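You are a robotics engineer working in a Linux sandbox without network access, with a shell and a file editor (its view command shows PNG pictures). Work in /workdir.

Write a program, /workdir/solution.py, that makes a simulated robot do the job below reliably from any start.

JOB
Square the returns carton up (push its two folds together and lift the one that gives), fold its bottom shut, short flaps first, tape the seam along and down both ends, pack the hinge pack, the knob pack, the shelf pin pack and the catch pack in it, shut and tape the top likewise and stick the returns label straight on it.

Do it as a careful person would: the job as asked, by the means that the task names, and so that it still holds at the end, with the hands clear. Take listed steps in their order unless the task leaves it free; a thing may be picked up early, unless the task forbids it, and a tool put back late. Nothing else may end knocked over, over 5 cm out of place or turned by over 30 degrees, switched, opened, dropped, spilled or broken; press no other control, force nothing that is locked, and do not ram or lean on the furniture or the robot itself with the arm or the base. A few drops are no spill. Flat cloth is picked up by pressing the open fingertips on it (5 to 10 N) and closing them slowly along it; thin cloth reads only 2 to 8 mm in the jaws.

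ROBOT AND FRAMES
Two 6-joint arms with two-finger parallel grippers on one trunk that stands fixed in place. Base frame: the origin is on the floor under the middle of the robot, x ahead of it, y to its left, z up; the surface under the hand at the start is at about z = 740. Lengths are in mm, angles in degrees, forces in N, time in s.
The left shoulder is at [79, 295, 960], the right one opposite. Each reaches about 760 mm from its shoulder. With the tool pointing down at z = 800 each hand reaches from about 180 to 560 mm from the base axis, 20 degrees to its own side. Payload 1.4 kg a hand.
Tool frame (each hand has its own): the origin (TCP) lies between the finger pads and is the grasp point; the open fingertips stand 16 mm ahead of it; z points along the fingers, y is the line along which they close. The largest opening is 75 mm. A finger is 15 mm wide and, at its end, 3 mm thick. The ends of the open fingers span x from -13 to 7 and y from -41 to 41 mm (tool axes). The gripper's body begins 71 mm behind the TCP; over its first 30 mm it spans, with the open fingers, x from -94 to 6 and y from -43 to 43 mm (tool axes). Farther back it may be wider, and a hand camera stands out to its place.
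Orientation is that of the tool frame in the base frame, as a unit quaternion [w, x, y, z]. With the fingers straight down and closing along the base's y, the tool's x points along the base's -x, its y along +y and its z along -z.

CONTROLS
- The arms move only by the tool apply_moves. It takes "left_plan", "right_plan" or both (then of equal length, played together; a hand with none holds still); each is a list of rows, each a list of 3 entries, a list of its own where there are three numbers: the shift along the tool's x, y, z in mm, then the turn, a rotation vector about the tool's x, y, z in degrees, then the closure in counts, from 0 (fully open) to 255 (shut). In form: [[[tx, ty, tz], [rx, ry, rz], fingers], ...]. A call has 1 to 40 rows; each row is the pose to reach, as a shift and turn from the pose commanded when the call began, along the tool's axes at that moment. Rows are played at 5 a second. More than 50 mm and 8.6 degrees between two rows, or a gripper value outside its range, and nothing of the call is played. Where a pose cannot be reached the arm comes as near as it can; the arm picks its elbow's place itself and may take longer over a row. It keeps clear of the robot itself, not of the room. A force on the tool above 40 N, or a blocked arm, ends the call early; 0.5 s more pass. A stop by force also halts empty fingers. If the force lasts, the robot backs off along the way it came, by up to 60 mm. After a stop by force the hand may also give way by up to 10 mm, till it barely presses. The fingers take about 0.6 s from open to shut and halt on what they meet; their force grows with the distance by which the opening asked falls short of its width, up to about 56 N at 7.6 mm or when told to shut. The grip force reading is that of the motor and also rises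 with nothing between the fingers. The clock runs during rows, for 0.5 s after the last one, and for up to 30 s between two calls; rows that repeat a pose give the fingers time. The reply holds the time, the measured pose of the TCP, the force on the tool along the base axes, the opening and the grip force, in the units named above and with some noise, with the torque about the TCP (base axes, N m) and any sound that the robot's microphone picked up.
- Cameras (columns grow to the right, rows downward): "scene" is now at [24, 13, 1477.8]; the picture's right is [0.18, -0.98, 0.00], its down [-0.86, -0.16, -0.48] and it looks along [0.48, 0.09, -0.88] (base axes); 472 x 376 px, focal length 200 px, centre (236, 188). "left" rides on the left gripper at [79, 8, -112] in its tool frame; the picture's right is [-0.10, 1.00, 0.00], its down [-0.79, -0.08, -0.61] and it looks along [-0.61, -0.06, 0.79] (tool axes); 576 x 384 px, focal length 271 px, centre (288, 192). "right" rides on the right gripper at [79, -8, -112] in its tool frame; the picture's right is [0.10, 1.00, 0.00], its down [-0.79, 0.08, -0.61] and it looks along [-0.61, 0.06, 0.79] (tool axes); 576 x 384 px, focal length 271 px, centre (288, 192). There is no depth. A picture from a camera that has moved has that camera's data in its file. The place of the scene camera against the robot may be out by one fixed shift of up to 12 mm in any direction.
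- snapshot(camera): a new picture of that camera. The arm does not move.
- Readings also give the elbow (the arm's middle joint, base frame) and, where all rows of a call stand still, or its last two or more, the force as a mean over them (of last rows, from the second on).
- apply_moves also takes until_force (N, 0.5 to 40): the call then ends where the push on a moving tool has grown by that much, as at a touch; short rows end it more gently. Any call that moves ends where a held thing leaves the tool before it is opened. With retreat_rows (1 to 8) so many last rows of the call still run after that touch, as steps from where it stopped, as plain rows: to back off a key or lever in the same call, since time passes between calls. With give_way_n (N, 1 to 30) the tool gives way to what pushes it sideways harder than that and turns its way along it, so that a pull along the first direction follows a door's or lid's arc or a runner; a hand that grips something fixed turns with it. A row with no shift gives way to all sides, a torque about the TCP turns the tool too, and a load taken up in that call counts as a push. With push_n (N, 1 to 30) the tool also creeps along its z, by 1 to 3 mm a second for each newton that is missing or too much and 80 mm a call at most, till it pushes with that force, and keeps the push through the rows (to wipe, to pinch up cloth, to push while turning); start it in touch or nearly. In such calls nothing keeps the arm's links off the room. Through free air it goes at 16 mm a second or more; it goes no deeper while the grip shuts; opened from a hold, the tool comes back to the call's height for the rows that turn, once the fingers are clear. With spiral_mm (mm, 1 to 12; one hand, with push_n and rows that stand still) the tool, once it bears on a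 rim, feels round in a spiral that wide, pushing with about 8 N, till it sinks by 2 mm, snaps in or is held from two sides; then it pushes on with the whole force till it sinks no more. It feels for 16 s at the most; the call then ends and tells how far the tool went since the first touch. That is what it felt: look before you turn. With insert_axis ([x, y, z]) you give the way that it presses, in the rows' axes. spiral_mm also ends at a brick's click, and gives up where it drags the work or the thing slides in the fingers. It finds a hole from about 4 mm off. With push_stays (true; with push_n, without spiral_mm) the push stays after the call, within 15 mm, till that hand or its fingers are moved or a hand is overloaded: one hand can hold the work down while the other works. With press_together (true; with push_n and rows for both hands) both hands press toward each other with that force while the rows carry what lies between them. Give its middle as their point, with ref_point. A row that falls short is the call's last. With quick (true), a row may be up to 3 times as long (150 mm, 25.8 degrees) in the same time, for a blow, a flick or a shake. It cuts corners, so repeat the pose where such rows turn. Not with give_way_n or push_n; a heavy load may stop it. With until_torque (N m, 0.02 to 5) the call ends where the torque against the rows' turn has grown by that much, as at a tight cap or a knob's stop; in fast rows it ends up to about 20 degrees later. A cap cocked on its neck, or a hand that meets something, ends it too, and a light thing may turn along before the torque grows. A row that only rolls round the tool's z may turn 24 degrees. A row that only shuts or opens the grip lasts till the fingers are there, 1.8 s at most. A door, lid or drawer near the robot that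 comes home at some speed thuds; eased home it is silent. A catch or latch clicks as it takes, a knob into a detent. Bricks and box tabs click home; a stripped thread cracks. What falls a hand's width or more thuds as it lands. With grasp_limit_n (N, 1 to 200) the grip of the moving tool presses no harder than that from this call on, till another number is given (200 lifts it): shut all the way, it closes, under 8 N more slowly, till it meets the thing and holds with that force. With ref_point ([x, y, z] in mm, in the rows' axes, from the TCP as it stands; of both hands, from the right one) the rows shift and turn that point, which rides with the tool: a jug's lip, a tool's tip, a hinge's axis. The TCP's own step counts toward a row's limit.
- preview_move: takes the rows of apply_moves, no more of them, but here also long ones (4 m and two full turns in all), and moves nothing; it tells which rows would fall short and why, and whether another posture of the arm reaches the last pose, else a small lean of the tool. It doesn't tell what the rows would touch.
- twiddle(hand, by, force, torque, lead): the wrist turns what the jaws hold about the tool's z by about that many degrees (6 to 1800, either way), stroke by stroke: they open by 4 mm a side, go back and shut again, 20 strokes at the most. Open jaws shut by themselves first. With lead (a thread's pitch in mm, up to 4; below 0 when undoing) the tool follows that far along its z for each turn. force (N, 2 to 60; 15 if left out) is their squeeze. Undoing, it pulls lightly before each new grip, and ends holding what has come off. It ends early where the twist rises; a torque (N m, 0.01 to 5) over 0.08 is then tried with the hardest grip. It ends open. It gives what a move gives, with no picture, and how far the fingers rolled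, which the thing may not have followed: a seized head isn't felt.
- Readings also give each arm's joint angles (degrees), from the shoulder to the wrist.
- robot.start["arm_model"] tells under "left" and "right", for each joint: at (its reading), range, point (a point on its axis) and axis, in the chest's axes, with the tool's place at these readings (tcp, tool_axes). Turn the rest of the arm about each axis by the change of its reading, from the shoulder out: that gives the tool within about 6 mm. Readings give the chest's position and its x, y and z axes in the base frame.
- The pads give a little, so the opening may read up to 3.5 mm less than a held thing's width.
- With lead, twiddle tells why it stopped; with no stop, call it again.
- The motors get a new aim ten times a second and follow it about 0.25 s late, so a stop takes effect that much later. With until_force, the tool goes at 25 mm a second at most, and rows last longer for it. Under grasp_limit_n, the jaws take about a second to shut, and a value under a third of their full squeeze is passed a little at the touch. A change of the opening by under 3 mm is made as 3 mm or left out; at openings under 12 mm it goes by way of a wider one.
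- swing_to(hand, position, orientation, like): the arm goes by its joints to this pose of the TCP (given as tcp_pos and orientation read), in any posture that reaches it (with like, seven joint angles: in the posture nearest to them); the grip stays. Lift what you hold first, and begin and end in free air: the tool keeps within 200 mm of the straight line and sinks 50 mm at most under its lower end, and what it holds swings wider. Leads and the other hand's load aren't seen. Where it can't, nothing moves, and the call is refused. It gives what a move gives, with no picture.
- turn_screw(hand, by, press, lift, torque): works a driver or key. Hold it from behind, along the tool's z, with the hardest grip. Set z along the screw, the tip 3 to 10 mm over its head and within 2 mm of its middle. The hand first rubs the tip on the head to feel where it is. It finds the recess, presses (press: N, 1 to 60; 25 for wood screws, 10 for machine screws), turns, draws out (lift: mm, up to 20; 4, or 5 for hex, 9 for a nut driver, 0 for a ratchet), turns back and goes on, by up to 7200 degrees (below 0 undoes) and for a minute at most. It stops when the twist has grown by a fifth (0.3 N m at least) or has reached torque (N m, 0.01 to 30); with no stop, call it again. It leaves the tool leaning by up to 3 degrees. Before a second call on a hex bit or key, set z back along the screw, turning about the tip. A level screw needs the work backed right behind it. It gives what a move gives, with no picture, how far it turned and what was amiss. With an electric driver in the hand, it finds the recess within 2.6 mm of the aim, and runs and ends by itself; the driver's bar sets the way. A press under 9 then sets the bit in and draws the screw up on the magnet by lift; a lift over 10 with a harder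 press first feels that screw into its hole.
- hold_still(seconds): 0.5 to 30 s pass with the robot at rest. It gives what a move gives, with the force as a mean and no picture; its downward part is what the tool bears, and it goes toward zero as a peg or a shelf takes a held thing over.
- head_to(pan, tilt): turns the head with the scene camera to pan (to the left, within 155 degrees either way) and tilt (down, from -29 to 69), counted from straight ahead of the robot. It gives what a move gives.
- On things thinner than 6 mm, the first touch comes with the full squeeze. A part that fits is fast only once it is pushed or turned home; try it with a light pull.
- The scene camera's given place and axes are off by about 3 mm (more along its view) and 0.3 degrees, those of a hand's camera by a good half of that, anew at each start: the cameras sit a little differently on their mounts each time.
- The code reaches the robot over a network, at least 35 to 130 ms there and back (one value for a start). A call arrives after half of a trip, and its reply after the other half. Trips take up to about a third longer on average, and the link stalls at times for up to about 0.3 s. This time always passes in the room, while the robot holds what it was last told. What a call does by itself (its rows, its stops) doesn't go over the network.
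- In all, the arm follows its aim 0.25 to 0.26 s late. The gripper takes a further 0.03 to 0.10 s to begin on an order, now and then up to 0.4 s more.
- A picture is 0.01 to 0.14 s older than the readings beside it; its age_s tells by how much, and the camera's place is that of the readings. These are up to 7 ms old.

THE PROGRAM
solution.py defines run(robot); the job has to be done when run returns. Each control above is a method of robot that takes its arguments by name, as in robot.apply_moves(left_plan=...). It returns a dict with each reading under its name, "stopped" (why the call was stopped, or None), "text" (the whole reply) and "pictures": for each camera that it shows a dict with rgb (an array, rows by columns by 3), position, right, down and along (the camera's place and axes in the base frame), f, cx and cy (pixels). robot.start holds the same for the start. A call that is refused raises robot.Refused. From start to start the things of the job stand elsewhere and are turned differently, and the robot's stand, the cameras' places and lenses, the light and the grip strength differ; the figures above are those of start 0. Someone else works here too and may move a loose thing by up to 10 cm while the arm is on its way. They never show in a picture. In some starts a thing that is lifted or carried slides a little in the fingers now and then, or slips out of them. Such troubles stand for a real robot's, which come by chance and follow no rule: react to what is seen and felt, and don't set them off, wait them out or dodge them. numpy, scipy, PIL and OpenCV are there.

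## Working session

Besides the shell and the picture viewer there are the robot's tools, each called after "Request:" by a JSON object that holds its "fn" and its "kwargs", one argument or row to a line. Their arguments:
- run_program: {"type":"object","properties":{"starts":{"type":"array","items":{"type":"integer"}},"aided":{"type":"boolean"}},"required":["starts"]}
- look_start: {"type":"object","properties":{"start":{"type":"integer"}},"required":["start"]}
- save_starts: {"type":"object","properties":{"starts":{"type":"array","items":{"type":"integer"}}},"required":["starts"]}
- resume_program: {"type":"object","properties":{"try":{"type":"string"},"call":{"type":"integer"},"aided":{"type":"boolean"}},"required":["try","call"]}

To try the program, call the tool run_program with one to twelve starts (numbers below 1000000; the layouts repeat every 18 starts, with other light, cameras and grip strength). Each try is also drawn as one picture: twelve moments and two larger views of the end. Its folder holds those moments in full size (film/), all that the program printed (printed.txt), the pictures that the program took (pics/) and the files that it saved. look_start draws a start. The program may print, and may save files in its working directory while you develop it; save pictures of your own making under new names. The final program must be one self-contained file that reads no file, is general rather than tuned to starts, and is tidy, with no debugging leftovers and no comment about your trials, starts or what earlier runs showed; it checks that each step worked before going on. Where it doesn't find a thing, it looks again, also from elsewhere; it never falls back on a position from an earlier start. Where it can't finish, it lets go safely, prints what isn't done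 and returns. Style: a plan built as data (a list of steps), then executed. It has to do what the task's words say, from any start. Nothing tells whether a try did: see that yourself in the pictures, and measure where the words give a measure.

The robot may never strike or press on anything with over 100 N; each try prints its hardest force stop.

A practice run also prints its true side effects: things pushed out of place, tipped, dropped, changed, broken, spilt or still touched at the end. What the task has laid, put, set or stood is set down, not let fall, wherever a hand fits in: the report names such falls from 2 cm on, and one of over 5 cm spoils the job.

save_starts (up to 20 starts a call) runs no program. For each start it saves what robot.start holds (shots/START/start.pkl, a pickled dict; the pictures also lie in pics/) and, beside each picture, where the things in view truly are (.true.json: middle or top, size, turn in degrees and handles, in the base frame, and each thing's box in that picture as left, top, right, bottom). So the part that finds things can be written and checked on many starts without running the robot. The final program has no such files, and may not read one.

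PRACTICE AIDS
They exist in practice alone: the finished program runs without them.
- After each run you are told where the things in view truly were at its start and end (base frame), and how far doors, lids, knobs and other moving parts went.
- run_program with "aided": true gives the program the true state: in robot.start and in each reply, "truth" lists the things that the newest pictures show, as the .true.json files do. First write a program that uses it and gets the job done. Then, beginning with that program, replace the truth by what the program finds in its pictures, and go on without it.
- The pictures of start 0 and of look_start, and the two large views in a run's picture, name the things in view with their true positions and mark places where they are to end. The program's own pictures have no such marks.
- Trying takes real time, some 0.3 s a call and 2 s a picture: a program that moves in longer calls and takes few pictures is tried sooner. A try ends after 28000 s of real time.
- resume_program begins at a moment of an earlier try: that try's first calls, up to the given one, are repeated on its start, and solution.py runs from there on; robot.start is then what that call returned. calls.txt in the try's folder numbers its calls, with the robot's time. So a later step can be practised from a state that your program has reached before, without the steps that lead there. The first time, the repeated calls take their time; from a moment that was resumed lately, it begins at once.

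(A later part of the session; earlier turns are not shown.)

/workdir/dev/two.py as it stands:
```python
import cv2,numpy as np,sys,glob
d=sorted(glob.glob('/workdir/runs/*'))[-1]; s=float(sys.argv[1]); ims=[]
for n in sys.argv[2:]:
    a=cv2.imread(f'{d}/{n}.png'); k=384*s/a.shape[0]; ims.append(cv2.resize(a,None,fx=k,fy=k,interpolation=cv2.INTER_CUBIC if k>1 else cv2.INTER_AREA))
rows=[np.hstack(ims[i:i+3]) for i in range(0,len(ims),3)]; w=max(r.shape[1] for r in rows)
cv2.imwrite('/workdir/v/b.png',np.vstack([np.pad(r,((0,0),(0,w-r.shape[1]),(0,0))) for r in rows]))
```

```bash
cd /workdir; ./lg 1 150 | grep -v '^  grip [lr]\|^  plan'; python3 dev/two.py 1.3 l0 s0
```

```text
/workdir/runs/065_start5
   ## 55 pinched mid 397 -108 833 yaw -91 z -99 1 12 dz -0 lw 84.4 F -0 1 -2 | 1 -1 0 bb=-22
   ## 57 up mid 432 -141 894 yaw -85 z -18 -2 98 dz -1 lw 84.2 F -4 2 -2 | 1 -0 0 bb=-9
   ## 59 down mid 413 -137 874 yaw -85 z 0 0 100 dz 0 lw 81.1 F 4 -2 5 | 0 -0 -0 bb=14
   ## 61 down mid 413 -126 874 yaw -84 z 0 0 100 dz 0 lw 88.9 F 5 -3 3 | 1 -1 0 bb=14
   ## 63 down mid 418 -125 874 yaw -84 z 0 0 100 dz 0 lw 88.8 F -4 2 -2 | 2 0 0 
== up at call 66, clock 127, real 46
   ## 70 0 mid 418 -124 874 yaw -84 z 0 0 100 dz 0 lw 88.7 F 0 1 -2 | 3 -2 -1 
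   ## 72 22 mid 420 -124 874 yaw -84 z 0 0 100 dz 0 lw 88.1 F -3 3 4 | 2 -3 4 lb=13 rb=14
   ## 74 44 mid 420 -124 874 yaw -84 z 0 0 100 dz 0 lw 88.1 F -4 3 5 | -2 1 5 lb=33 rb=38
   ## 76 66 mid 417 -124 874 yaw -85 z 0 0 100 dz 0 lw 88.1 F 3 -3 4 | 0 -0 3 lb=61 rb=61
   ## 78 off mid 421 -123 874 yaw -84 z 0 0 100 dz 0 lw 88.5 F 0 -1 -2 | -1 1 -1 lb=29 rb=29
   ## 83 33 mid 421 -120 874 yaw -84 z 0 0 100 dz 0 lw 86.4 F -4 3 -0 | 3 -4 1 lb=30 rb=33
   ## 85 55 mid 421 -120 874 yaw -86 z 0 0 100 dz 0 lw 87.0 F -4 5 2 | 3 -3 4 lb=56 rb=57
   ## 87 80 mid 421 -119 874 yaw -86 z 0 0 100 dz 0 lw 87.4 F -4 4 4 | 0 -2 4 lb=80 rb=79
   ## 89 100 mid 421 -119 874 yaw -86 z 0 0 100 dz 0 lw 87.6 F -0 1 5 | -0 -1 5 lb=100 rb=99
   ## 91 120 mid 420 -119 874 yaw -86 z 0 0 100 dz 0 lw 87.6 F 1 -3 4 | 0 1 3 lb=125 rb=120
   ## 93 142 mid 420 -119 874 yaw -86 z 0 0 100 dz 0 lw 87.6 F -2 1 -0 | -4 1 1 lb=143
   ## 95 off mid 420 -119 874 yaw -86 z 0 0 100 dz 0 lw 87.6 F -3 2 -3 | 0 1 -1 lb=76 rb=75
== short at call 96, clock 176, real 101
   ## 100 held mid 420 -120 874 yaw -86 z 0 0 100 dz 0 lw 87.6 F 1 -0 1 | -2 -0 2 lb=96 rb=95
   ## 104 pinched mid 415 -120 874 yaw -86 z 0 0 100 dz 0 lw 88.0 F -1 1 0 | -1 1 3 lb=96 rb=95
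   ## 106 45 mid 411 -120 874 yaw -86 z 0 0 100 dz 0 lw 89.0 F 2 -2 1 | -2 -1 2 bb=44 lb=96 rb=95
   ## 110 74 mid 408 -121 874 yaw -87 z 0 0 100 dz 0 lw 88.9 F 0 -1 4 | 1 1 0 bb=72 lb=88 rb=89
   ## 114 off mid 417 -122 874 yaw -86 z 0 0 100 dz 0 lw 88.7 F 3 -2 -1 | 1 -0 -1 bb=35 lb=84 rb=87
   ## 118 pinched mid 412 -123 874 yaw -86 z 0 0 100 dz 0 lw 88.7 F -2 2 -0 | 1 1 1 bb=35 lb=84 rb=87
   ## 120 45 mid 418 -128 875 yaw -87 z 0 1 100 dz 2 lw 89.7 F -3 2 3 | 1 -0 1 bb=30 Fb=41 lb=86 rb=86
   ## 122 74 mid 417 -128 875 yaw -86 z 0 1 100 dz 2 lw 89.3 F 1 0 2 | 0 0 0 bb=30 Fb=71 lb=89 rb=88
   ## 126 off mid 407 -128 874 yaw -87 z 0 0 100 dz 0 lw 89.1 F 3 -0 -1 | 1 0 -0 bb=30 Fb=35 lb=87 rb=86
== long at call 127, clock 231, real 174
   ## 131 32 mid 406 -128 874 yaw -87 z 0 0 100 dz 0 lw 89.2 F 6 -3 2 | -1 -1 -1 bb=32 Fb=35 lb=87 rb=86
   ## 133 52 mid 399 -127 874 yaw -87 z 0 0 100 dz 0 lw 89.7 F 4 -0 1 | -1 -1 4 bb=58 Fb=51 lb=88 rb=88
   ## 135 72 mid 401 -127 874 yaw -87 z 0 0 100 dz 0 lw 89.7 F -2 3 3 | -2 -2 6 bb=68 Fb=72 lb=89 rb=89
   ## 137 91 mid 402 -126 874 yaw -87 z 0 0 100 dz 0 lw 89.5 F 1 -1 6 | -1 -1 6 bb=90 Fb=90 lb=90
   ## 139 off mid 401 -126 874 yaw -87 z 0 0 100 dz 0 lw 89.5 F -2 1 -2 | -1 -0 -3 bb=46 Fb=46 lb=87 rb=87
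== creased at call 140, clock 251, real 198
== gun at call 145, clock 269, real 212
   ## 148 held mid 398 -125 874 yaw -86 z 0 0 100 dz 0 lw 89.7 F -0 0 19 | -0 -1 -6 bb=90 Fb=88 lb=90
   grip fix 10 -7 11 -0 1 -1
    TEXT 154 ['heard: rip'] 
   ## 155 top mid 399 -124 874 yaw -86 z 0 0 100 dz 0 lw 89.7 F -1 1 19 | -2 -7 -7 bb=90 Fb=89 lb=90 rb=90
    TEXT 156 ['heard: snap'] 
   ## 160 tilted mid 407 85 874 yaw -90 z 0 0 100 dz 0 lw 87.6 F -1 0 1 | -1 -5 -0 bb=53 Fb=75 lb=89 rb=89
[162] l p=359 -120 973 e=2 -2 3|-1 -0 1 F=-0 0 1 g=0/39 q=60 42 52 69 93 -69
    TEXT 162 ['left hand out of reach, approached as far as the arm can: row 1 (row 1: the arm would meet the other arm; short by 6.0 mm and 0.0 degre[ WARN:0@0.011] global loadsave.cpp:275 findDecoder imread_('/workdir/runs/065_start5/l0.png'): can't open/read file: check file path/integrity
Traceback (most recent call last):
  File "/workdir/dev/two.py", line 4, in <module>
    a=cv2.imread(f'{d}/{n}.png'); k=384*s/a.shape[0]; ims.append(cv2.resize(a,None,fx=k,fy=k,interpolation=cv2.INTER_CUBIC if k>1 else cv2.INTER_AREA))
                                          ^^^^^^^
AttributeError: 'NoneType' object has no attribute 'shape'
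```

View /workdir/v/b.png

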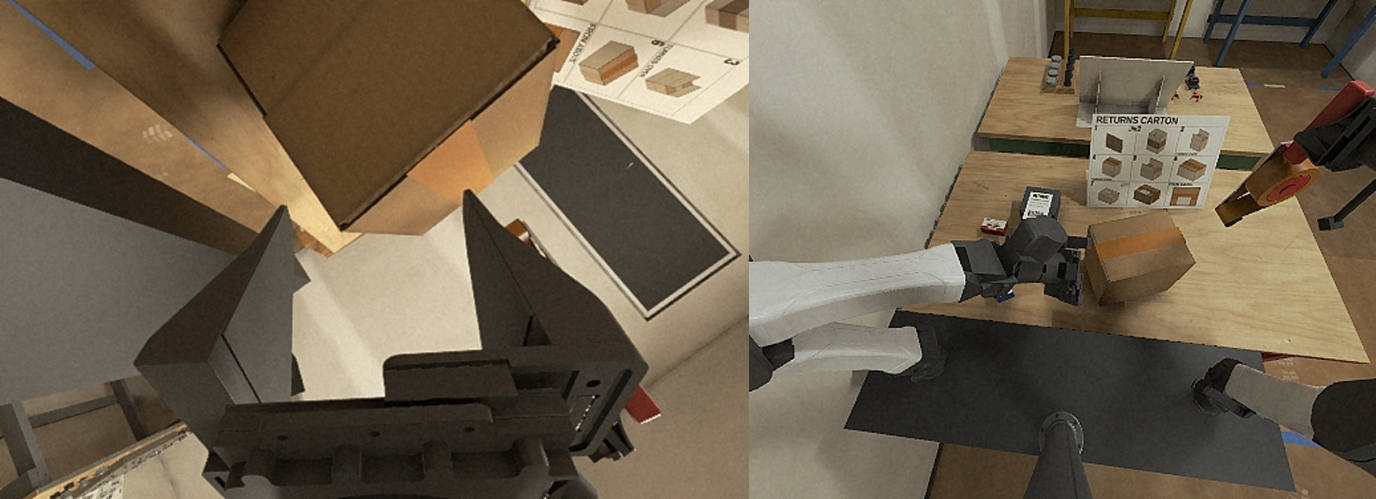

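```bash
cd /workdir; ls; wc -l src/*.py dev/dg.py; cat solution.py; cat dr lg
```

```text
dev
dr
lg
pics
runs
shots
solution.py
src
start0
v
  164 src/a_geo.py
  104 src/b_arm.py
  137 src/c_rig.py
   75 src/d_things.py
  166 src/e_plan.py
  402 src/h_steps.py
  133 dev/dg.py
 1181 total
import sys; sys.path.insert(0,'/workdir/dev')
from dg import *
def run(robot):
    g=D(robot,5).resume(53,49); L,R=g.hands; c=g.carton
    c.pose=Pose((408,-113,824),rot(Z,-91)@rot(X,90)); c.pose=g.true_carton()
    g.travel(R,g.standby(R))
    g.stand_up(level(420,-122,874,-85),26); c.pose=g.true_carton(); g.mark('up')
    g.fold_short(); c.pose=g.true_carton(); g.mark('short')
    g.travel(L,g.standby(L))
    g.fold_long(); c.pose=g.true_carton(); g.mark('long')
    g.crease_long(); c.pose=g.true_carton(); g.mark('creased')
    g.travel(L,g.standby(L))
    g.take_gun(g.WORK_GRIP); g.mark('gun')
    g.tape(); g.mark('taped')
    c.pose=g.true_carton(); g.travel(R,g.gun_at(200,120,0)); inspect(g,'l0'); g.snap('scene','s0'); g.mark('seen'); away(g)
#!/usr/bin/env python3
# dry run of solution.py: perfect tracking; prints reach warnings
import os,sys,pickle,tempfile
os.environ['DRY']='1'; sys.path[:0]=['/workdir/dev','/workdir']
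from dg import *
import lay
class Dry:
    class Refused(Exception): pass
    def __init__(s,n=5):
        s.start=pickle.load(open(f'/workdir/shots/{n}/start.pkl','rb')); s.start['truth']=list(lay.load(n).values()); s.r=dict(s.start); s.r['text']=''; s.r['stopped']=None; s.r['truth']=None
        s.cmd={h:Arm(h).forward(np.delete(np.array(s.r[h+'_joint angles']),2)) for h in HANDS}
    def set(s,h): s.r[h.name+'_joint angles']=list(np.insert(h.q,2,0)); s.r[h.name+'_finger_gap']=h.gap; s.cmd[h.name]=h.sent
    def apply_moves(s,**kw):
        for h in HANDS:
            if h+'_plan' in kw:
                p,r,c=kw[h+'_plan'][-1]; s.cmd[h]=s.cmd[h]@Pose(p,from_rotvec(r)); n=len(kw[h+'_plan'])
                s.r[h+'_joint angles']=list(np.insert(Arm(h).inverse(s.cmd[h])[0],2,0)); s.r[h+'_finger_gap']=round(75*(1-c/255),1)
        s.r['clock']+=n/5+.6
        return dict(s.r)
    def hold_still(s,**kw): return dict(s.r)
    head_to=snapshot=hold_still
if __name__=='__main__':
    import solution
    os.chdir(tempfile.mkdtemp()); solution.run(Dry(int(sys.argv[1]) if len(sys.argv)>1 else 5))
#!/bin/bash
d=$(ls -d /workdir/runs/* | tail -${1:-1} | head -1); echo $d; cat $d/log.txt | cut -c1-${2:-190}
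```

```bash
cd /workdir; cat src/a_geo.py src/b_arm.py src/c_rig.py
```

```text
import copy
import itertools
import math
import re

import cv2
import numpy as np
from scipy import ndimage, optimize, spatial
from scipy.spatial.transform import Rotation

X, Y, Z = np.eye(3)
HANDS = ("left", "right")


class Failure(Exception):
    """A step cannot be completed."""


# ---------------------------------------------------------------- geometry

def vec(*a):
    return np.array(a, float)


def norm(v):
    return np.linalg.norm(v, axis=-1)


def unit(v):
    v = np.asarray(v, float)
    return v / norm(v)[..., None]


def sind(a):
    return np.sin(np.radians(a))


def cosd(a):
    return np.cos(np.radians(a))


def atan2d(y, x):
    return np.degrees(np.arctan2(y, x))


def wrap(a, period=360.0):
    return (a + period / 2) % period - period / 2


def heading(v):
    return atan2d(v[..., 1], v[..., 0])


def line(a, b, count):
    return np.linspace(np.array(a, float), np.array(b, float), count)


def grid(*ranges):
    """All combinations of the values, as one array for each range."""
    return np.array(list(itertools.product(*ranges)), float).T


def rot(axis, deg):
    x, y, z = unit(axis)
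    k = np.array([[0, -z, y], [z, 0, -x], [-y, x, 0]])
    a = np.radians(np.asarray(deg, float))[..., None, None]
    return np.eye(3) + np.sin(a) * k + (1 - np.cos(a)) * (k @ k)


def spin(R, v):
    return (R @ np.asarray(v, float)[..., None])[..., 0]


def rotvec(R):
    return np.degrees(Rotation.from_matrix(R).as_rotvec())


def from_rotvec(v):
    return Rotation.from_rotvec(np.radians(v)).as_matrix()


def axes(z, y):
    """The frame with this z axis whose y axis is nearest to y."""
    z = unit(z)
    x = unit(np.cross(y, z))
    return np.stack(np.broadcast_arrays(x, np.cross(z, x), z), axis=-1)


class Pose:
    """A rigid placement, or an array of them."""

    def __init__(self, p=(0, 0, 0), R=np.eye(3)):
        self.p, self.R = np.array(p, float), np.array(R, float)

    def __matmul__(self, other):
        if isinstance(other, Pose):
            return Pose(self @ other.p, self.R @ other.R)
        if self.R.ndim == 2:
            return np.asarray(other, float) @ self.R.T + self.p
        return spin(self.R, other) + self.p

    def __add__(self, shift):
        return Pose(self.p + shift, self.R)

    def __sub__(self, shift):
        return Pose(self.p - shift, self.R)

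    def __getitem__(self, index):
        shape = np.broadcast_shapes(self.p.shape[:-1], self.R.shape[:-2])
        return Pose(np.broadcast_to(self.p, shape + (3,))[index], np.broadcast_to(self.R, shape + (3, 3))[index])

    @property
    def yaw(self):
        return heading(self.R[..., 0])

    def inv(self):
        back = np.swapaxes(self.R, -1, -2)
        return Pose(-spin(back, self.p), back)

    def turned(self, axis, deg, about):
        R = rot(axis, deg)
        return Pose(about + spin(R, self.p - about), R @ self.R)

    def toward(self, other, part, point=(0, 0, 0)):
        """Part of the way to the other pose; the given point of the frame goes straight."""
        R = self.R @ from_rotvec(rotvec(self.R.T @ other.R) * part)
        return placed(point, (self @ point) * (1 - part) + (other @ point) * part, R)

    def distance(self, other):
        return norm(self.p - other.p), norm(rotvec(self.R.T @ other.R))


def placed(point, where, R):
    """The pose with orientation R that has its own point at where."""
    return Pose(np.asarray(where, float) - spin(R, point), R)


def level(x, y, z, yaw):
    return Pose(np.stack(np.broadcast_arrays(x, y, z), axis=-1), rot(Z, yaw))


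def carried(pose, balls):
    """Balls (x, y, z, radius) that are given in the frame of the pose, or of each of many."""
    points = balls[:, :3] @ np.swapaxes(pose.R, -1, -2) + pose.p[..., None, :]
    return np.concatenate([points, np.broadcast_to(balls[:, 3:], points.shape[:-1] + (1,))], axis=-1)


class Block:
    """An oriented box."""

    def __init__(self, pose, size):
        self.pose, self.half = pose, np.array(size, float) / 2

    def gaps(self, balls):
        d = np.abs(self.pose.inv() @ balls[..., :3]) - self.half
        return norm(np.maximum(d, 0)) + np.minimum(d.max(axis=-1), 0) - balls[..., 3]

    def balls(self, spacing=25.0):
        """Points that fill the box, in the frame that its pose is given in."""
        points = grid(*[np.linspace(-h, h, 1 + math.ceil(2 * h / spacing)) for h in self.half]).T
        return np.column_stack([self.pose @ points, np.zeros(len(points))])


DOWN = axes(-Z, Y)
from a_geo import *


# ---------------------------------------------------------------- the arms

TIP = vec(-1, 0, 16)
NOSE = vec(7, 0, 16)


def finger_outline():
    """Points on the edges of one finger, whose pad lies in the plane y = 0."""
    levels = [(16, -8, 7, 3), (0, -25, 8, 7), (-20, -45, 9, 14), (-35, -66, 10, 22), (-48, -95, 10, 30),
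              (-66, -95, 10, 30)]
    points = []
    for a, b in zip(levels, levels[1:]):
        for z, back, front, thick in line(a, b, 3)[:2]:
            for x in np.linspace(back, front, 2 + int((front - back) / 30)):
                points += [(x, 0, z, 0), (x, thick, z, 0)]
    return np.array(points)


FINGER = finger_outline()
GRIPPER = np.array([(x, y, -78, 8) for x in np.linspace(-86, -2, 5) for y in np.linspace(-37, 37, 4)]
                   + [(-44, 0, z, 30) for z in (-105, -125, -145, -166)] + [(-82, 0, -98, 14)]
                   + [(x, 0, -123, 5) for x in (0, 15, 30, 45, 60)], float)


class Arm:
    """Closed-form kinematics of one arm. Joint angles are in degrees; arrays of postures are allowed."""
    LOW = vec(-148, -88, 2, -88, 2, -118)
    HIGH = vec(173, 118, 175, 88, 178, 118)
    HUB, UPPER, FORE, CRANK, WRIST = 19.9, 264.1, 252.3, 13.82, 74.0
    TOOL = vec(43.95, 0, 166.3)
    STIFFNESS = vec(200, 350, 280, 20, 15, 12) * 1000 * math.pi / 180

    def __init__(self, hand):
        self.side = 1 if hand == "right" else -1
        self.base = vec(60, -300 * self.side, 959.6)

    def joints(self, q):
        """Shoulder, elbow, wrist pitch joint and wrist centre."""
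        out = rot(Z, self.side * q[..., 0])[..., 0]
        pitch = np.cumsum(q[..., 1:4], axis=-1) - (0, self.CRANK, 0)
        points = [self.base + out * self.HUB]
        for k, length in enumerate((self.UPPER, self.FORE, self.WRIST)):
            points.append(points[-1] + length * (out * sind(pitch[..., k, None]) + Z * cosd(pitch[..., k, None])))
        return points

    def forward(self, q):
        s = self.side
        R = (rot(Z, s * q[..., 0]) @ rot(Y, q[..., 1:4].sum(-1) - 180) @ rot(X, s * (90 - q[..., 4]))
             @ DOWN @ rot(Z, s * q[..., 5]))
        return Pose(self.joints(q)[3] + R @ self.TOOL, R)

    def inverse(self, pose):
        """Joint angles for the pose, and the degrees left to the nearest joint stop."""
        s = self.side
        w = pose.p - pose.R @ self.TOOL - self.base
        swing = heading(w)
        R = rot(Z, -swing) @ pose.R
        yaw = np.degrees(np.arcsin(np.clip(R[..., 1, 2], -1, 1)))
        pitch = atan2d(R[..., 0, 2], R[..., 2, 2]) % 360
        r = norm(w[..., :2]) - self.HUB - self.WRIST * sind(pitch)
        z = w[..., 2] - self.WRIST * cosd(pitch)
        c = (r * r + z * z - self.UPPER ** 2 - self.FORE ** 2) / (2 * self.UPPER * self.FORE)
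        bend = np.degrees(np.arccos(np.clip(c, -1, 1)))
        upper = atan2d(r, z) - atan2d(self.FORE * sind(bend), self.UPPER + self.FORE * cosd(bend))
        elbow = bend + self.CRANK
        q = np.stack([s * swing, upper, elbow, pitch - upper - elbow, 90 - s * yaw,
                      s * atan2d(R[..., 1, 0], R[..., 1, 1])], axis=-1)
        return q, self.room(q) - 200 * np.maximum(0, c - 1)

    def room(self, q):
        return np.minimum(np.minimum(q - self.LOW, self.HIGH - q).min(axis=-1), q[..., 2] - self.CRANK - 15)

    def jacobian(self, q, point):
        """Shift of the point (rows 0 to 2) and turn (rows 3 to 5) for a radian of each joint."""
        s = self.side
        shoulder, elbow, wrist, centre = self.joints(q)
        swing = rot(Z, s * q[0])
        pitch = swing @ Y
        yaw = -s * swing @ rot(Y, q[1] + q[2] + q[3] - 180) @ X
        turns = np.array([s * Z, pitch, pitch, pitch, yaw, s * self.forward(q).R[:, 2]])
        pivots = np.array([self.base, shoulder, elbow, wrist, centre, centre])
        return np.vstack([np.cross(turns, point - pivots).T, turns.T])

    def lead(self, q, point, force):
        """The joint angles by which the aim must lead for the point to exert this force."""
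        return self.jacobian(q, point)[:3].T @ force / self.STIFFNESS

    def tool_outline(self, gap):
        finger = FINGER + (0, gap / 2, 0, 0)
        return np.vstack([finger, finger * (1, -1, 1, 1), GRIPPER, [(82, -8 * self.side, -120, 17)]])

    def outline(self, q, tool):
        """Balls that cover the arm's links, after those that ride with the tool."""
        shoulder, elbow, wrist, centre = self.joints(q)
        back = np.cross(rot(Z, self.side * q[..., 0])[..., 1], centre - wrist) / -self.WRIST
        points = np.concatenate([line(shoulder, elbow, 6)[2:], line(elbow, wrist, 8)[1:],
                                 line(wrist + 30 * back, centre + 65 * back, 3), [centre + 35 * back]])
        points = np.moveaxis(points, 0, -2)
        radii = np.broadcast_to(np.r_[[45] * 4, np.linspace(44, 35, 7), [38] * 3, 32], points.shape[:-1])
        links = np.concatenate([points, radii[..., None]], axis=-1)
        return np.concatenate([carried(self.forward(q), tool), links], axis=-2)
from b_arm import *


# ---------------------------------------------------------------- moving the hands

class Way:
    """A waypoint: tool pose, finger gap, and a force to exert at a point of the tool."""

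    def __init__(self, pose=None, gap=None, push=(0, 0, 0), at=(0, 0, 0)):
        self.pose, self.gap = pose, gap
        self.push, self.at = np.array(push, float), np.array(at, float)


class Hand:
    """One arm's readings and command, its joint offsets, and what it holds."""

    def __init__(self, name, reading):
        self.name = name
        self.arm = Arm(name)
        self.offset = np.zeros(6)
        self.held = np.zeros((0, 4))
        self.weight, self.weight_at = 0.0, np.zeros(3)
        self.update(reading)
        self.sent = self.arm.forward(self.q)
        self.aim = Way(self.pose(), 0.0 if self.squeeze > 3 else self.gap)

    def update(self, reading):
        self.q = np.delete(np.array(reading[self.name + "_joint angles"], float), 2)
        self.gap = reading[self.name + "_finger_gap"]
        self.squeeze = reading[self.name + "_finger_force"]
        self.force = np.array(reading[self.name + "_contact_force"], float)

    def pose(self):
        return self.arm.forward(self.q + self.offset)

    def tool(self, gap=None, touching=False):
        """Balls round the tool and its load. For work by touch, the fingertips may come closer."""
        balls = self.arm.tool_outline(self.gap if gap is None else gap)
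        if touching:
            balls[:, 3] -= np.maximum(0, 16 - 0.3 * (TIP[2] - balls[:, 2]))
        return np.vstack([balls, self.held])

    def outline(self, pose=None, gap=None):
        q = self.q + self.offset if pose is None else self.arm.inverse(pose)[0]
        return self.arm.outline(q, self.tool(gap))

    def command(self, way):
        """The pose that the motors have to aim at for the waypoint, with the push and the load's sag."""
        q = self.arm.inverse(way.pose)[0]
        lead = self.arm.lead(q, way.pose @ way.at, way.push)
        lead += self.arm.lead(q, way.pose @ self.weight_at, Z * self.weight)
        return self.arm.forward(np.clip(q - self.offset + lead, Arm.LOW + 0.5, Arm.HIGH - 0.5))


class Rig:
    """Moves the hands through true poses, allowing for joint offsets and soft joints."""

    def __init__(self, robot):
        self.robot = robot
        self.reading = robot.start
        self.left, self.right = self.hands = [Hand(name, robot.start) for name in HANDS]

    def take(self, reading):
        self.reading = reading
        for hand in self.hands:
            hand.update(reading)
        return reading

    def other(self, hand):
        return self.right if hand is self.left else self.left

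    def go(self, hand, *ways, **options):
        return self.move({hand: ways}, **options)

    def move(self, paths, step=30.0, turn=7.0, rest=0, **options):
        """Plays one list of waypoints for each hand given, all equally long. False if it was stopped."""
        last = {hand: hand.aim for hand in paths}
        rows = {hand: [] for hand in paths}
        for stage in zip(*paths.values()):
            goal, count = {}, 1
            for hand, way in zip(paths, stage):
                a, way = last[hand], way if isinstance(way, Way) else Way(way)
                at = way.at if way.at.any() or not a.push.any() else a.at
                goal[hand] = b = Way(a.pose if way.pose is None else way.pose,
                                     a.gap if way.gap is None else way.gap, way.push, at)
                shift, angle = a.pose.distance(b.pose)
                shift = max(shift, norm(a.pose @ at - b.pose @ at)) + 2.5 * norm(b.push - a.push)
                count = max(count, math.ceil(shift / step - 1e-6), math.ceil(angle / turn - 1e-6))
            for hand in paths:
                a, b = last[hand], goal[hand]
                rows[hand] += [Way(a.pose.toward(b.pose, part, b.at), b.gap, a.push + (b.push - a.push) * part, b.at)
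                               for part in np.arange(1, count + 1) / count]
            last = goal
        return self.play({hand: ways + ways[-1:] * rest for hand, ways in rows.items()}, options)

    def play(self, rows, options):
        queue, before = [], {hand: hand.sent for hand in rows}
        for ways in zip(*rows.values()):
            poses = {hand: hand.command(way) for hand, way in zip(rows, ways)}
            sizes = [before[hand].distance(poses[hand]) for hand in rows]
            count = max(1, max(math.ceil(max(shift / 48, angle / 8.3)) for shift, angle in sizes))
            queue += [{hand: (before[hand].toward(poses[hand], k / count), way) for hand, way in zip(rows, ways)}
                      for k in range(1, count + 1)]
            before = poses
        while queue:
            count = 1
            while count < min(40, len(queue)) and all(
                    hand.sent.distance(queue[count][hand][0])[1] < 160 for hand in rows):
                count += 1
            part, queue = queue[:count], queue[count:]
            plans = {}
            for hand in rows:
                steps = [(hand.sent.inv() @ row[hand][0], row[hand][1].gap) for row in part]
                plans[hand.name + "_plan"] = [[pose.p.tolist(), rotvec(pose.R).tolist(), 255 * (1 - gap / 75)]
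                                              for pose, gap in steps]
            self.take(self.robot.apply_moves(**plans, **options))
            if self.reading["stopped"] or "out of reach" in self.reading["text"]:
                self.halted(part)
                return False
            for hand in rows:
                hand.sent, hand.aim = part[-1][hand]
        return True

    def halted(self, rows):
        """After a stop the command is the measured pose, or lies on the path as far as the tool got."""
        text = self.reading["stopped"] or self.reading["text"]
        found = re.search(r"row (\d+)", text)
        rows = rows[:int(found.group(1))] if found else rows
        for hand in rows[0]:
            now = hand.arm.forward(hand.q)
            path = [(hand.sent, hand.aim)] + [row[hand] for row in rows]
            tries = [(a[0].toward(b[0], part), a[1], b[1], part)
                     for a, b in list(zip(path, path[1:]))[-6:] for part in np.linspace(0, 1, 11)]
            sent, a, b, part = min(tries, key=lambda t: np.dot(t[0].distance(now), (1, 2)))
            hand.sent, hand.aim = sent, Way(a.pose.toward(b.pose, part), b.gap, b.push, b.at)
            if "now the measured" in text:
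                hand.sent, hand.aim = now, Way(hand.pose(), b.gap)
```

```bash
cd /workdir; cat src/d_things.py src/e_plan.py
```

```text
from c_rig import *


# ---------------------------------------------------------------- the things of the job

TABLE = 740.0
FIXTURES = [Block(Pose((600, 0, TABLE - 50)), (1000, 2400, 100)),
            Block(Pose((30, 0, 885)), (250, 810, 30)),
            Block(Pose((15, 5, 1200)), (100, 100, 640))]


class Thing:
    """A rigid thing: its pose, and boxes (middle, size) in its own frame."""

    def __init__(self, pose, boxes):
        self.pose, self.boxes = pose, boxes

    def blocks(self, pose=None):
        return [Block((pose or self.pose) @ Pose(middle), size) for middle, size in self.boxes]

    def balls(self, pose):
        return np.vstack([block.balls() for block in self.blocks(pose)])


class Gun(Thing):
    """x runs from the handle to the roller, and z is up while the gun lies on its side plate."""
    ROLLER, ROLLER_RADIUS = vec(141, -50.5, 0), 12.0
    HEIGHT, WEIGHT, BALANCE = 29.0, 5.0, vec(10, -5, 0)

    def __init__(self, pose):
        super().__init__(pose, [((-90, -18.5, 0), (129, 22, 34)), ((36, 9, 0), (109, 72, 58)),
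                                ((36, 9, 0), (72, 109, 58)), ((108, -22, 0), (36, 50, 58)),
                                ((141, -45, 0), (24, 35, 58))])


class Carton:
    """x runs along the seam, z toward the upper end; the origin is midway between the walls.

    lean is the angle by which it is out of square, with the wall at +y shifted toward +x."""
    LENGTH, WIDTH, HEIGHT, FLAP = 228.0, 168.0, 106.0, 81.0
    SHORT, LONG = 0, 1
    SPAN = (150, 216)

    def __init__(self, pose, lean=0.0):
        self.pose, self.lean = pose, lean
        self.flat = False
        self.angles = {key: 0.0 for key in itertools.product((1, -1), (self.SHORT, self.LONG), (1, -1))}

    def at(self, pose):
        twin = copy.deepcopy(self)
        twin.pose = pose
        return twin

    def wall(self, kind, side):
        """A wall's frame: the origin is in its middle, x is the carton's z, z its outward normal."""
        slanted = rot(Z, -self.lean)
        out = side * (slanted @ X, Y)[kind]
        middle = side * (110 * X, slanted @ Y * 80)[kind] + 2 * out
        return self.pose @ Pose(middle, np.column_stack([Z, np.cross(out, Z), out]))

    def flap(self, end, kind, side, angle=None):
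        """A flap's frame: the origin is mid-hinge, x runs out along it, z is its outward normal."""
        angle = self.angles[end, kind, side] if angle is None else angle
        return self.wall(kind, side) @ Pose(X * end * (49, 53)[kind], rot(Z, 90 - 90 * end) @ rot(Y, angle))

    def fold(self, kind, angle, end=1):
        self.angles.update({(end, kind, side): angle for side in (1, -1)})

    def blocks(self, *without):
        if self.flat:
            return [Block(self.pose, (382, 268, 12))]
        walls = [Block(self.wall(kind, side), ((98, 164, 4), (106, 224, 4))[kind])
                 for kind in (self.SHORT, self.LONG) for side in (1, -1)]
        return walls + [Block(self.flap(*key) @ Pose(X * self.FLAP / 2), (self.FLAP, self.SPAN[key[1]], 4))
                        for key in self.angles if key not in without]
from d_things import *


# ---------------------------------------------------------------- planning

FAR = 40.0


def clearance(balls, blocks, others=None):
    """The least gap, up to FAR, between each set of balls and the blocks or other balls."""
    flat = balls.reshape(-1, 4)
    gaps = np.full(len(flat), FAR)
    low, high = flat[:, :3] - flat[:, 3:] - FAR, flat[:, :3] + flat[:, 3:] + FAR

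    def near(a, b):
        return np.flatnonzero(((high > a) & (low < b)).all(axis=1))

    for block in blocks:
        reach = np.abs(block.pose.R) @ block.half
        some = near(block.pose.p - reach, block.pose.p + reach)
        gaps[some] = np.minimum(gaps[some], block.gaps(flat[some]))
    sizes = np.digitize(others[:, 3], (3, 12, 20)) if others is not None else ()
    for part in [others[sizes == size] for size in set(sizes)]:
        some = near((part[:, :3] - part[:, 3:]).min(axis=0), (part[:, :3] + part[:, 3:]).max(axis=0))
        distance, nearest = spatial.cKDTree(part[:, :3]).query(flat[some, :3], distance_upper_bound=FAR + 90)
        gaps[some] = np.minimum(gaps[some], distance - part[nearest % len(part), 3] - flat[some, 3])
    return gaps.reshape(balls.shape[:-1]).min(axis=-1)


def strain(room, gap):
    """The cost of a posture that is short of joint room or of clearance."""
    return np.maximum(0, 18 - room) ** 2 / 8 + np.maximum(0, 16 - gap) ** 2 / 4 + 1e3 * ((room < 3) | (gap < 2))


class Stage:
    """Tool poses that would all do at one moment, with a cost for each and what is in the way then.

    The hand must also have room when it is moved by each of the shifts."""

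    def __init__(self, poses, cost, blocks, gap=0.0, others=None, shifts=()):
        self.poses, self.cost, self.blocks, self.gap, self.others = poses[:], cost, blocks, gap, others
        self.shifts = [np.zeros(3), *shifts]


def choose(hand, stages, keep=250, smooth=1.0):
    """The best pose of each stage, such that the arm moves little between them, and the worst cost."""
    layers = []
    for stage in stages:
        q, room = map(np.array, zip(*[hand.arm.inverse(stage.poses + shift) for shift in stage.shifts]))
        cost = stage.cost + strain(room.min(axis=0), FAR)
        best = np.argsort(cost)[:keep * 3]
        balls = hand.arm.outline(q[:, best], hand.tool(stage.gap, touching=True))
        cost = cost[best] + strain(90, clearance(balls, stage.blocks, stage.others).min(axis=0))
        order = np.argsort(cost)[:keep]
        layers.append((best[order], q[0, best[order]], cost[order]))
    total, back = layers[0][2], []
    for (_, before, _), (_, q, cost) in zip(layers, layers[1:]):
        sums = total + smooth * ((q[:, None] - before) ** 2).sum(-1) / 100
        back.append(sums.argmin(axis=1))
        total = cost + sums.min(axis=1)
    picks = [total.argmin()]
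    for links in reversed(back):
        picks.insert(0, links[picks[0]])
    return ([stage.poses[layer[0][k]] for stage, layer, k in zip(stages, layers, picks)],
            max(layer[2][k] for layer, k in zip(layers, picks)))


def choose_all(hand, stages, keep=300):
    """The one index that suits all the stages best, as for a grip that is kept, and its cost."""
    postures = [[hand.arm.inverse(stage.poses + shift) for shift in stage.shifts] for stage in stages]
    rooms = [np.min([room for _, room in shifted], axis=0) for shifted in postures]
    cost = sum(stage.cost for stage in stages) + strain(np.min(rooms, axis=0), FAR)
    best = np.argsort(cost)[:keep]
    gaps = [clearance(hand.arm.outline(q[best], hand.tool(stage.gap, touching=True)), stage.blocks, stage.others)
            for stage, shifted in zip(stages, postures) for q, _ in shifted]
    cost = cost[best] + strain(90, np.min(gaps, axis=0))
    return best[cost.argmin()], cost.min()


def route(hand, goal, tool, blocks, others):
    """Postures that lead from the hand's aim to the goal posture, clear of everything; None if none is found."""
    arm = hand.arm
    start = arm.inverse(hand.aim.pose)[0]
    ends = arm.outline(np.array([start, goal]), tool)
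    slack = clearance(ends, blocks, others)
    if slack[1] < 1 or arm.room(goal) < 1:
        return None

    def length(a, b):
        return np.abs((a - b) * (1.5, 1.5, 1.2, 1, 1, 0.8)).max(axis=-1) + 0.1 * norm(a - b)

    def free(q, wanted):
        balls = arm.outline(q, tool)
        moved = norm(balls[:, None, :, :3] - ends[..., :3])[..., :len(tool)].mean(axis=-1)
        need = np.minimum(wanted, (slack - 1 + 0.15 * moved).min(axis=1))
        return clearance(balls, blocks, others) >= need

    def joined(a, b, wanted):
        return free(line(a, b, 3 + int(length(a, b) / 4))[1:-1], wanted).all()

    rng = np.random.default_rng(0)
    for wanted, count in ((25, 150), (25, 500), (12, 500), (4, 500)):
        if joined(start, goal, wanted):
            return [goal]
        vias = start + (goal - start) * rng.uniform(0, 1, (count, 1))
        vias += (rng.normal(size=(count, 6)) * (20, 20, 25, 30, 25, 25) - (0, 18, 5, 0, 0, 0)) * rng.uniform(
            0.2, 1.3, (count, 1))
        vias = vias[arm.room(vias) > 8]
        vias = vias[free(vias, wanted + 10)]
        outward, inward = [], []
        for via in vias[np.argsort(length(start, vias) + length(vias, goal))][:count // 6]:
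            first, second = joined(start, via, wanted), joined(via, goal, wanted)
            if first and second:
                return [via, goal]
            outward += [via] * bool(first)
            inward += [via] * bool(second)
        pairs = sorted(itertools.product(outward, inward),
                       key=lambda p: length(start, p[0]) + length(*p) + length(p[1], goal))
        for a, b in pairs[:40]:
            if joined(a, b, wanted):
                return [a, b, goal]
    return None


class Bench(Rig):
    """The robot with what it knows of the things before it."""

    def __init__(self, robot):
        super().__init__(robot)
        self.things = {}

    def blocks(self, *without):
        return FIXTURES + [block for name, thing in self.things.items() if name not in without
                           for block in thing.blocks()]

    def plan(self, hand, stages, what, **options):
        poses, cost = choose(hand, stages, **options)
        if cost >= 1e3:
            raise Failure(f"the {hand.name} hand has no room to {what}")
        return poses

    def plan_grip(self, stages, what, hands=None):
        """The hand and its poses that suit all the stages best."""
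        (index, cost), hand = min(((choose_all(hand, stages), hand) for hand in hands or self.hands),
                                  key=lambda option: option[0][1])
        if cost >= 1e3:
            raise Failure(f"no hand has room to {what}")
        return hand, [stage.poses[index] for stage in stages]

    def travel(self, hand, pose, gap=None, rest=2, without=()):
        """Takes the hand to the pose through free air."""
        gap = hand.aim.gap if gap is None else gap
        tool = hand.tool(max(gap, hand.gap))
        postures = route(hand, hand.arm.inverse(pose)[0], tool, self.blocks(*without), self.other(hand).outline())
        if postures is None:
            raise Failure(f"no free way for the {hand.name} hand")
        ways, before = [], hand.arm.inverse(hand.aim.pose)[0]
        for q in postures:
            poses = hand.arm.forward(line(before, q, 60))
            steps = [poses[k].distance(poses[k + 1]) for k in range(59)]
            count = math.ceil(max(np.max(steps, axis=0) * 59 / (40, 8)) + 0.01)
            ways += [Way(hand.arm.forward(posture), gap) for posture in line(before, q, count + 1)[1:]]
            ways += ways[-1:] * (rest if q is postures[-1] else 1)
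            before = q
        if not self.play({hand: ways}, {}):
            raise Failure(f"the {hand.name} hand was stopped on its way")
```

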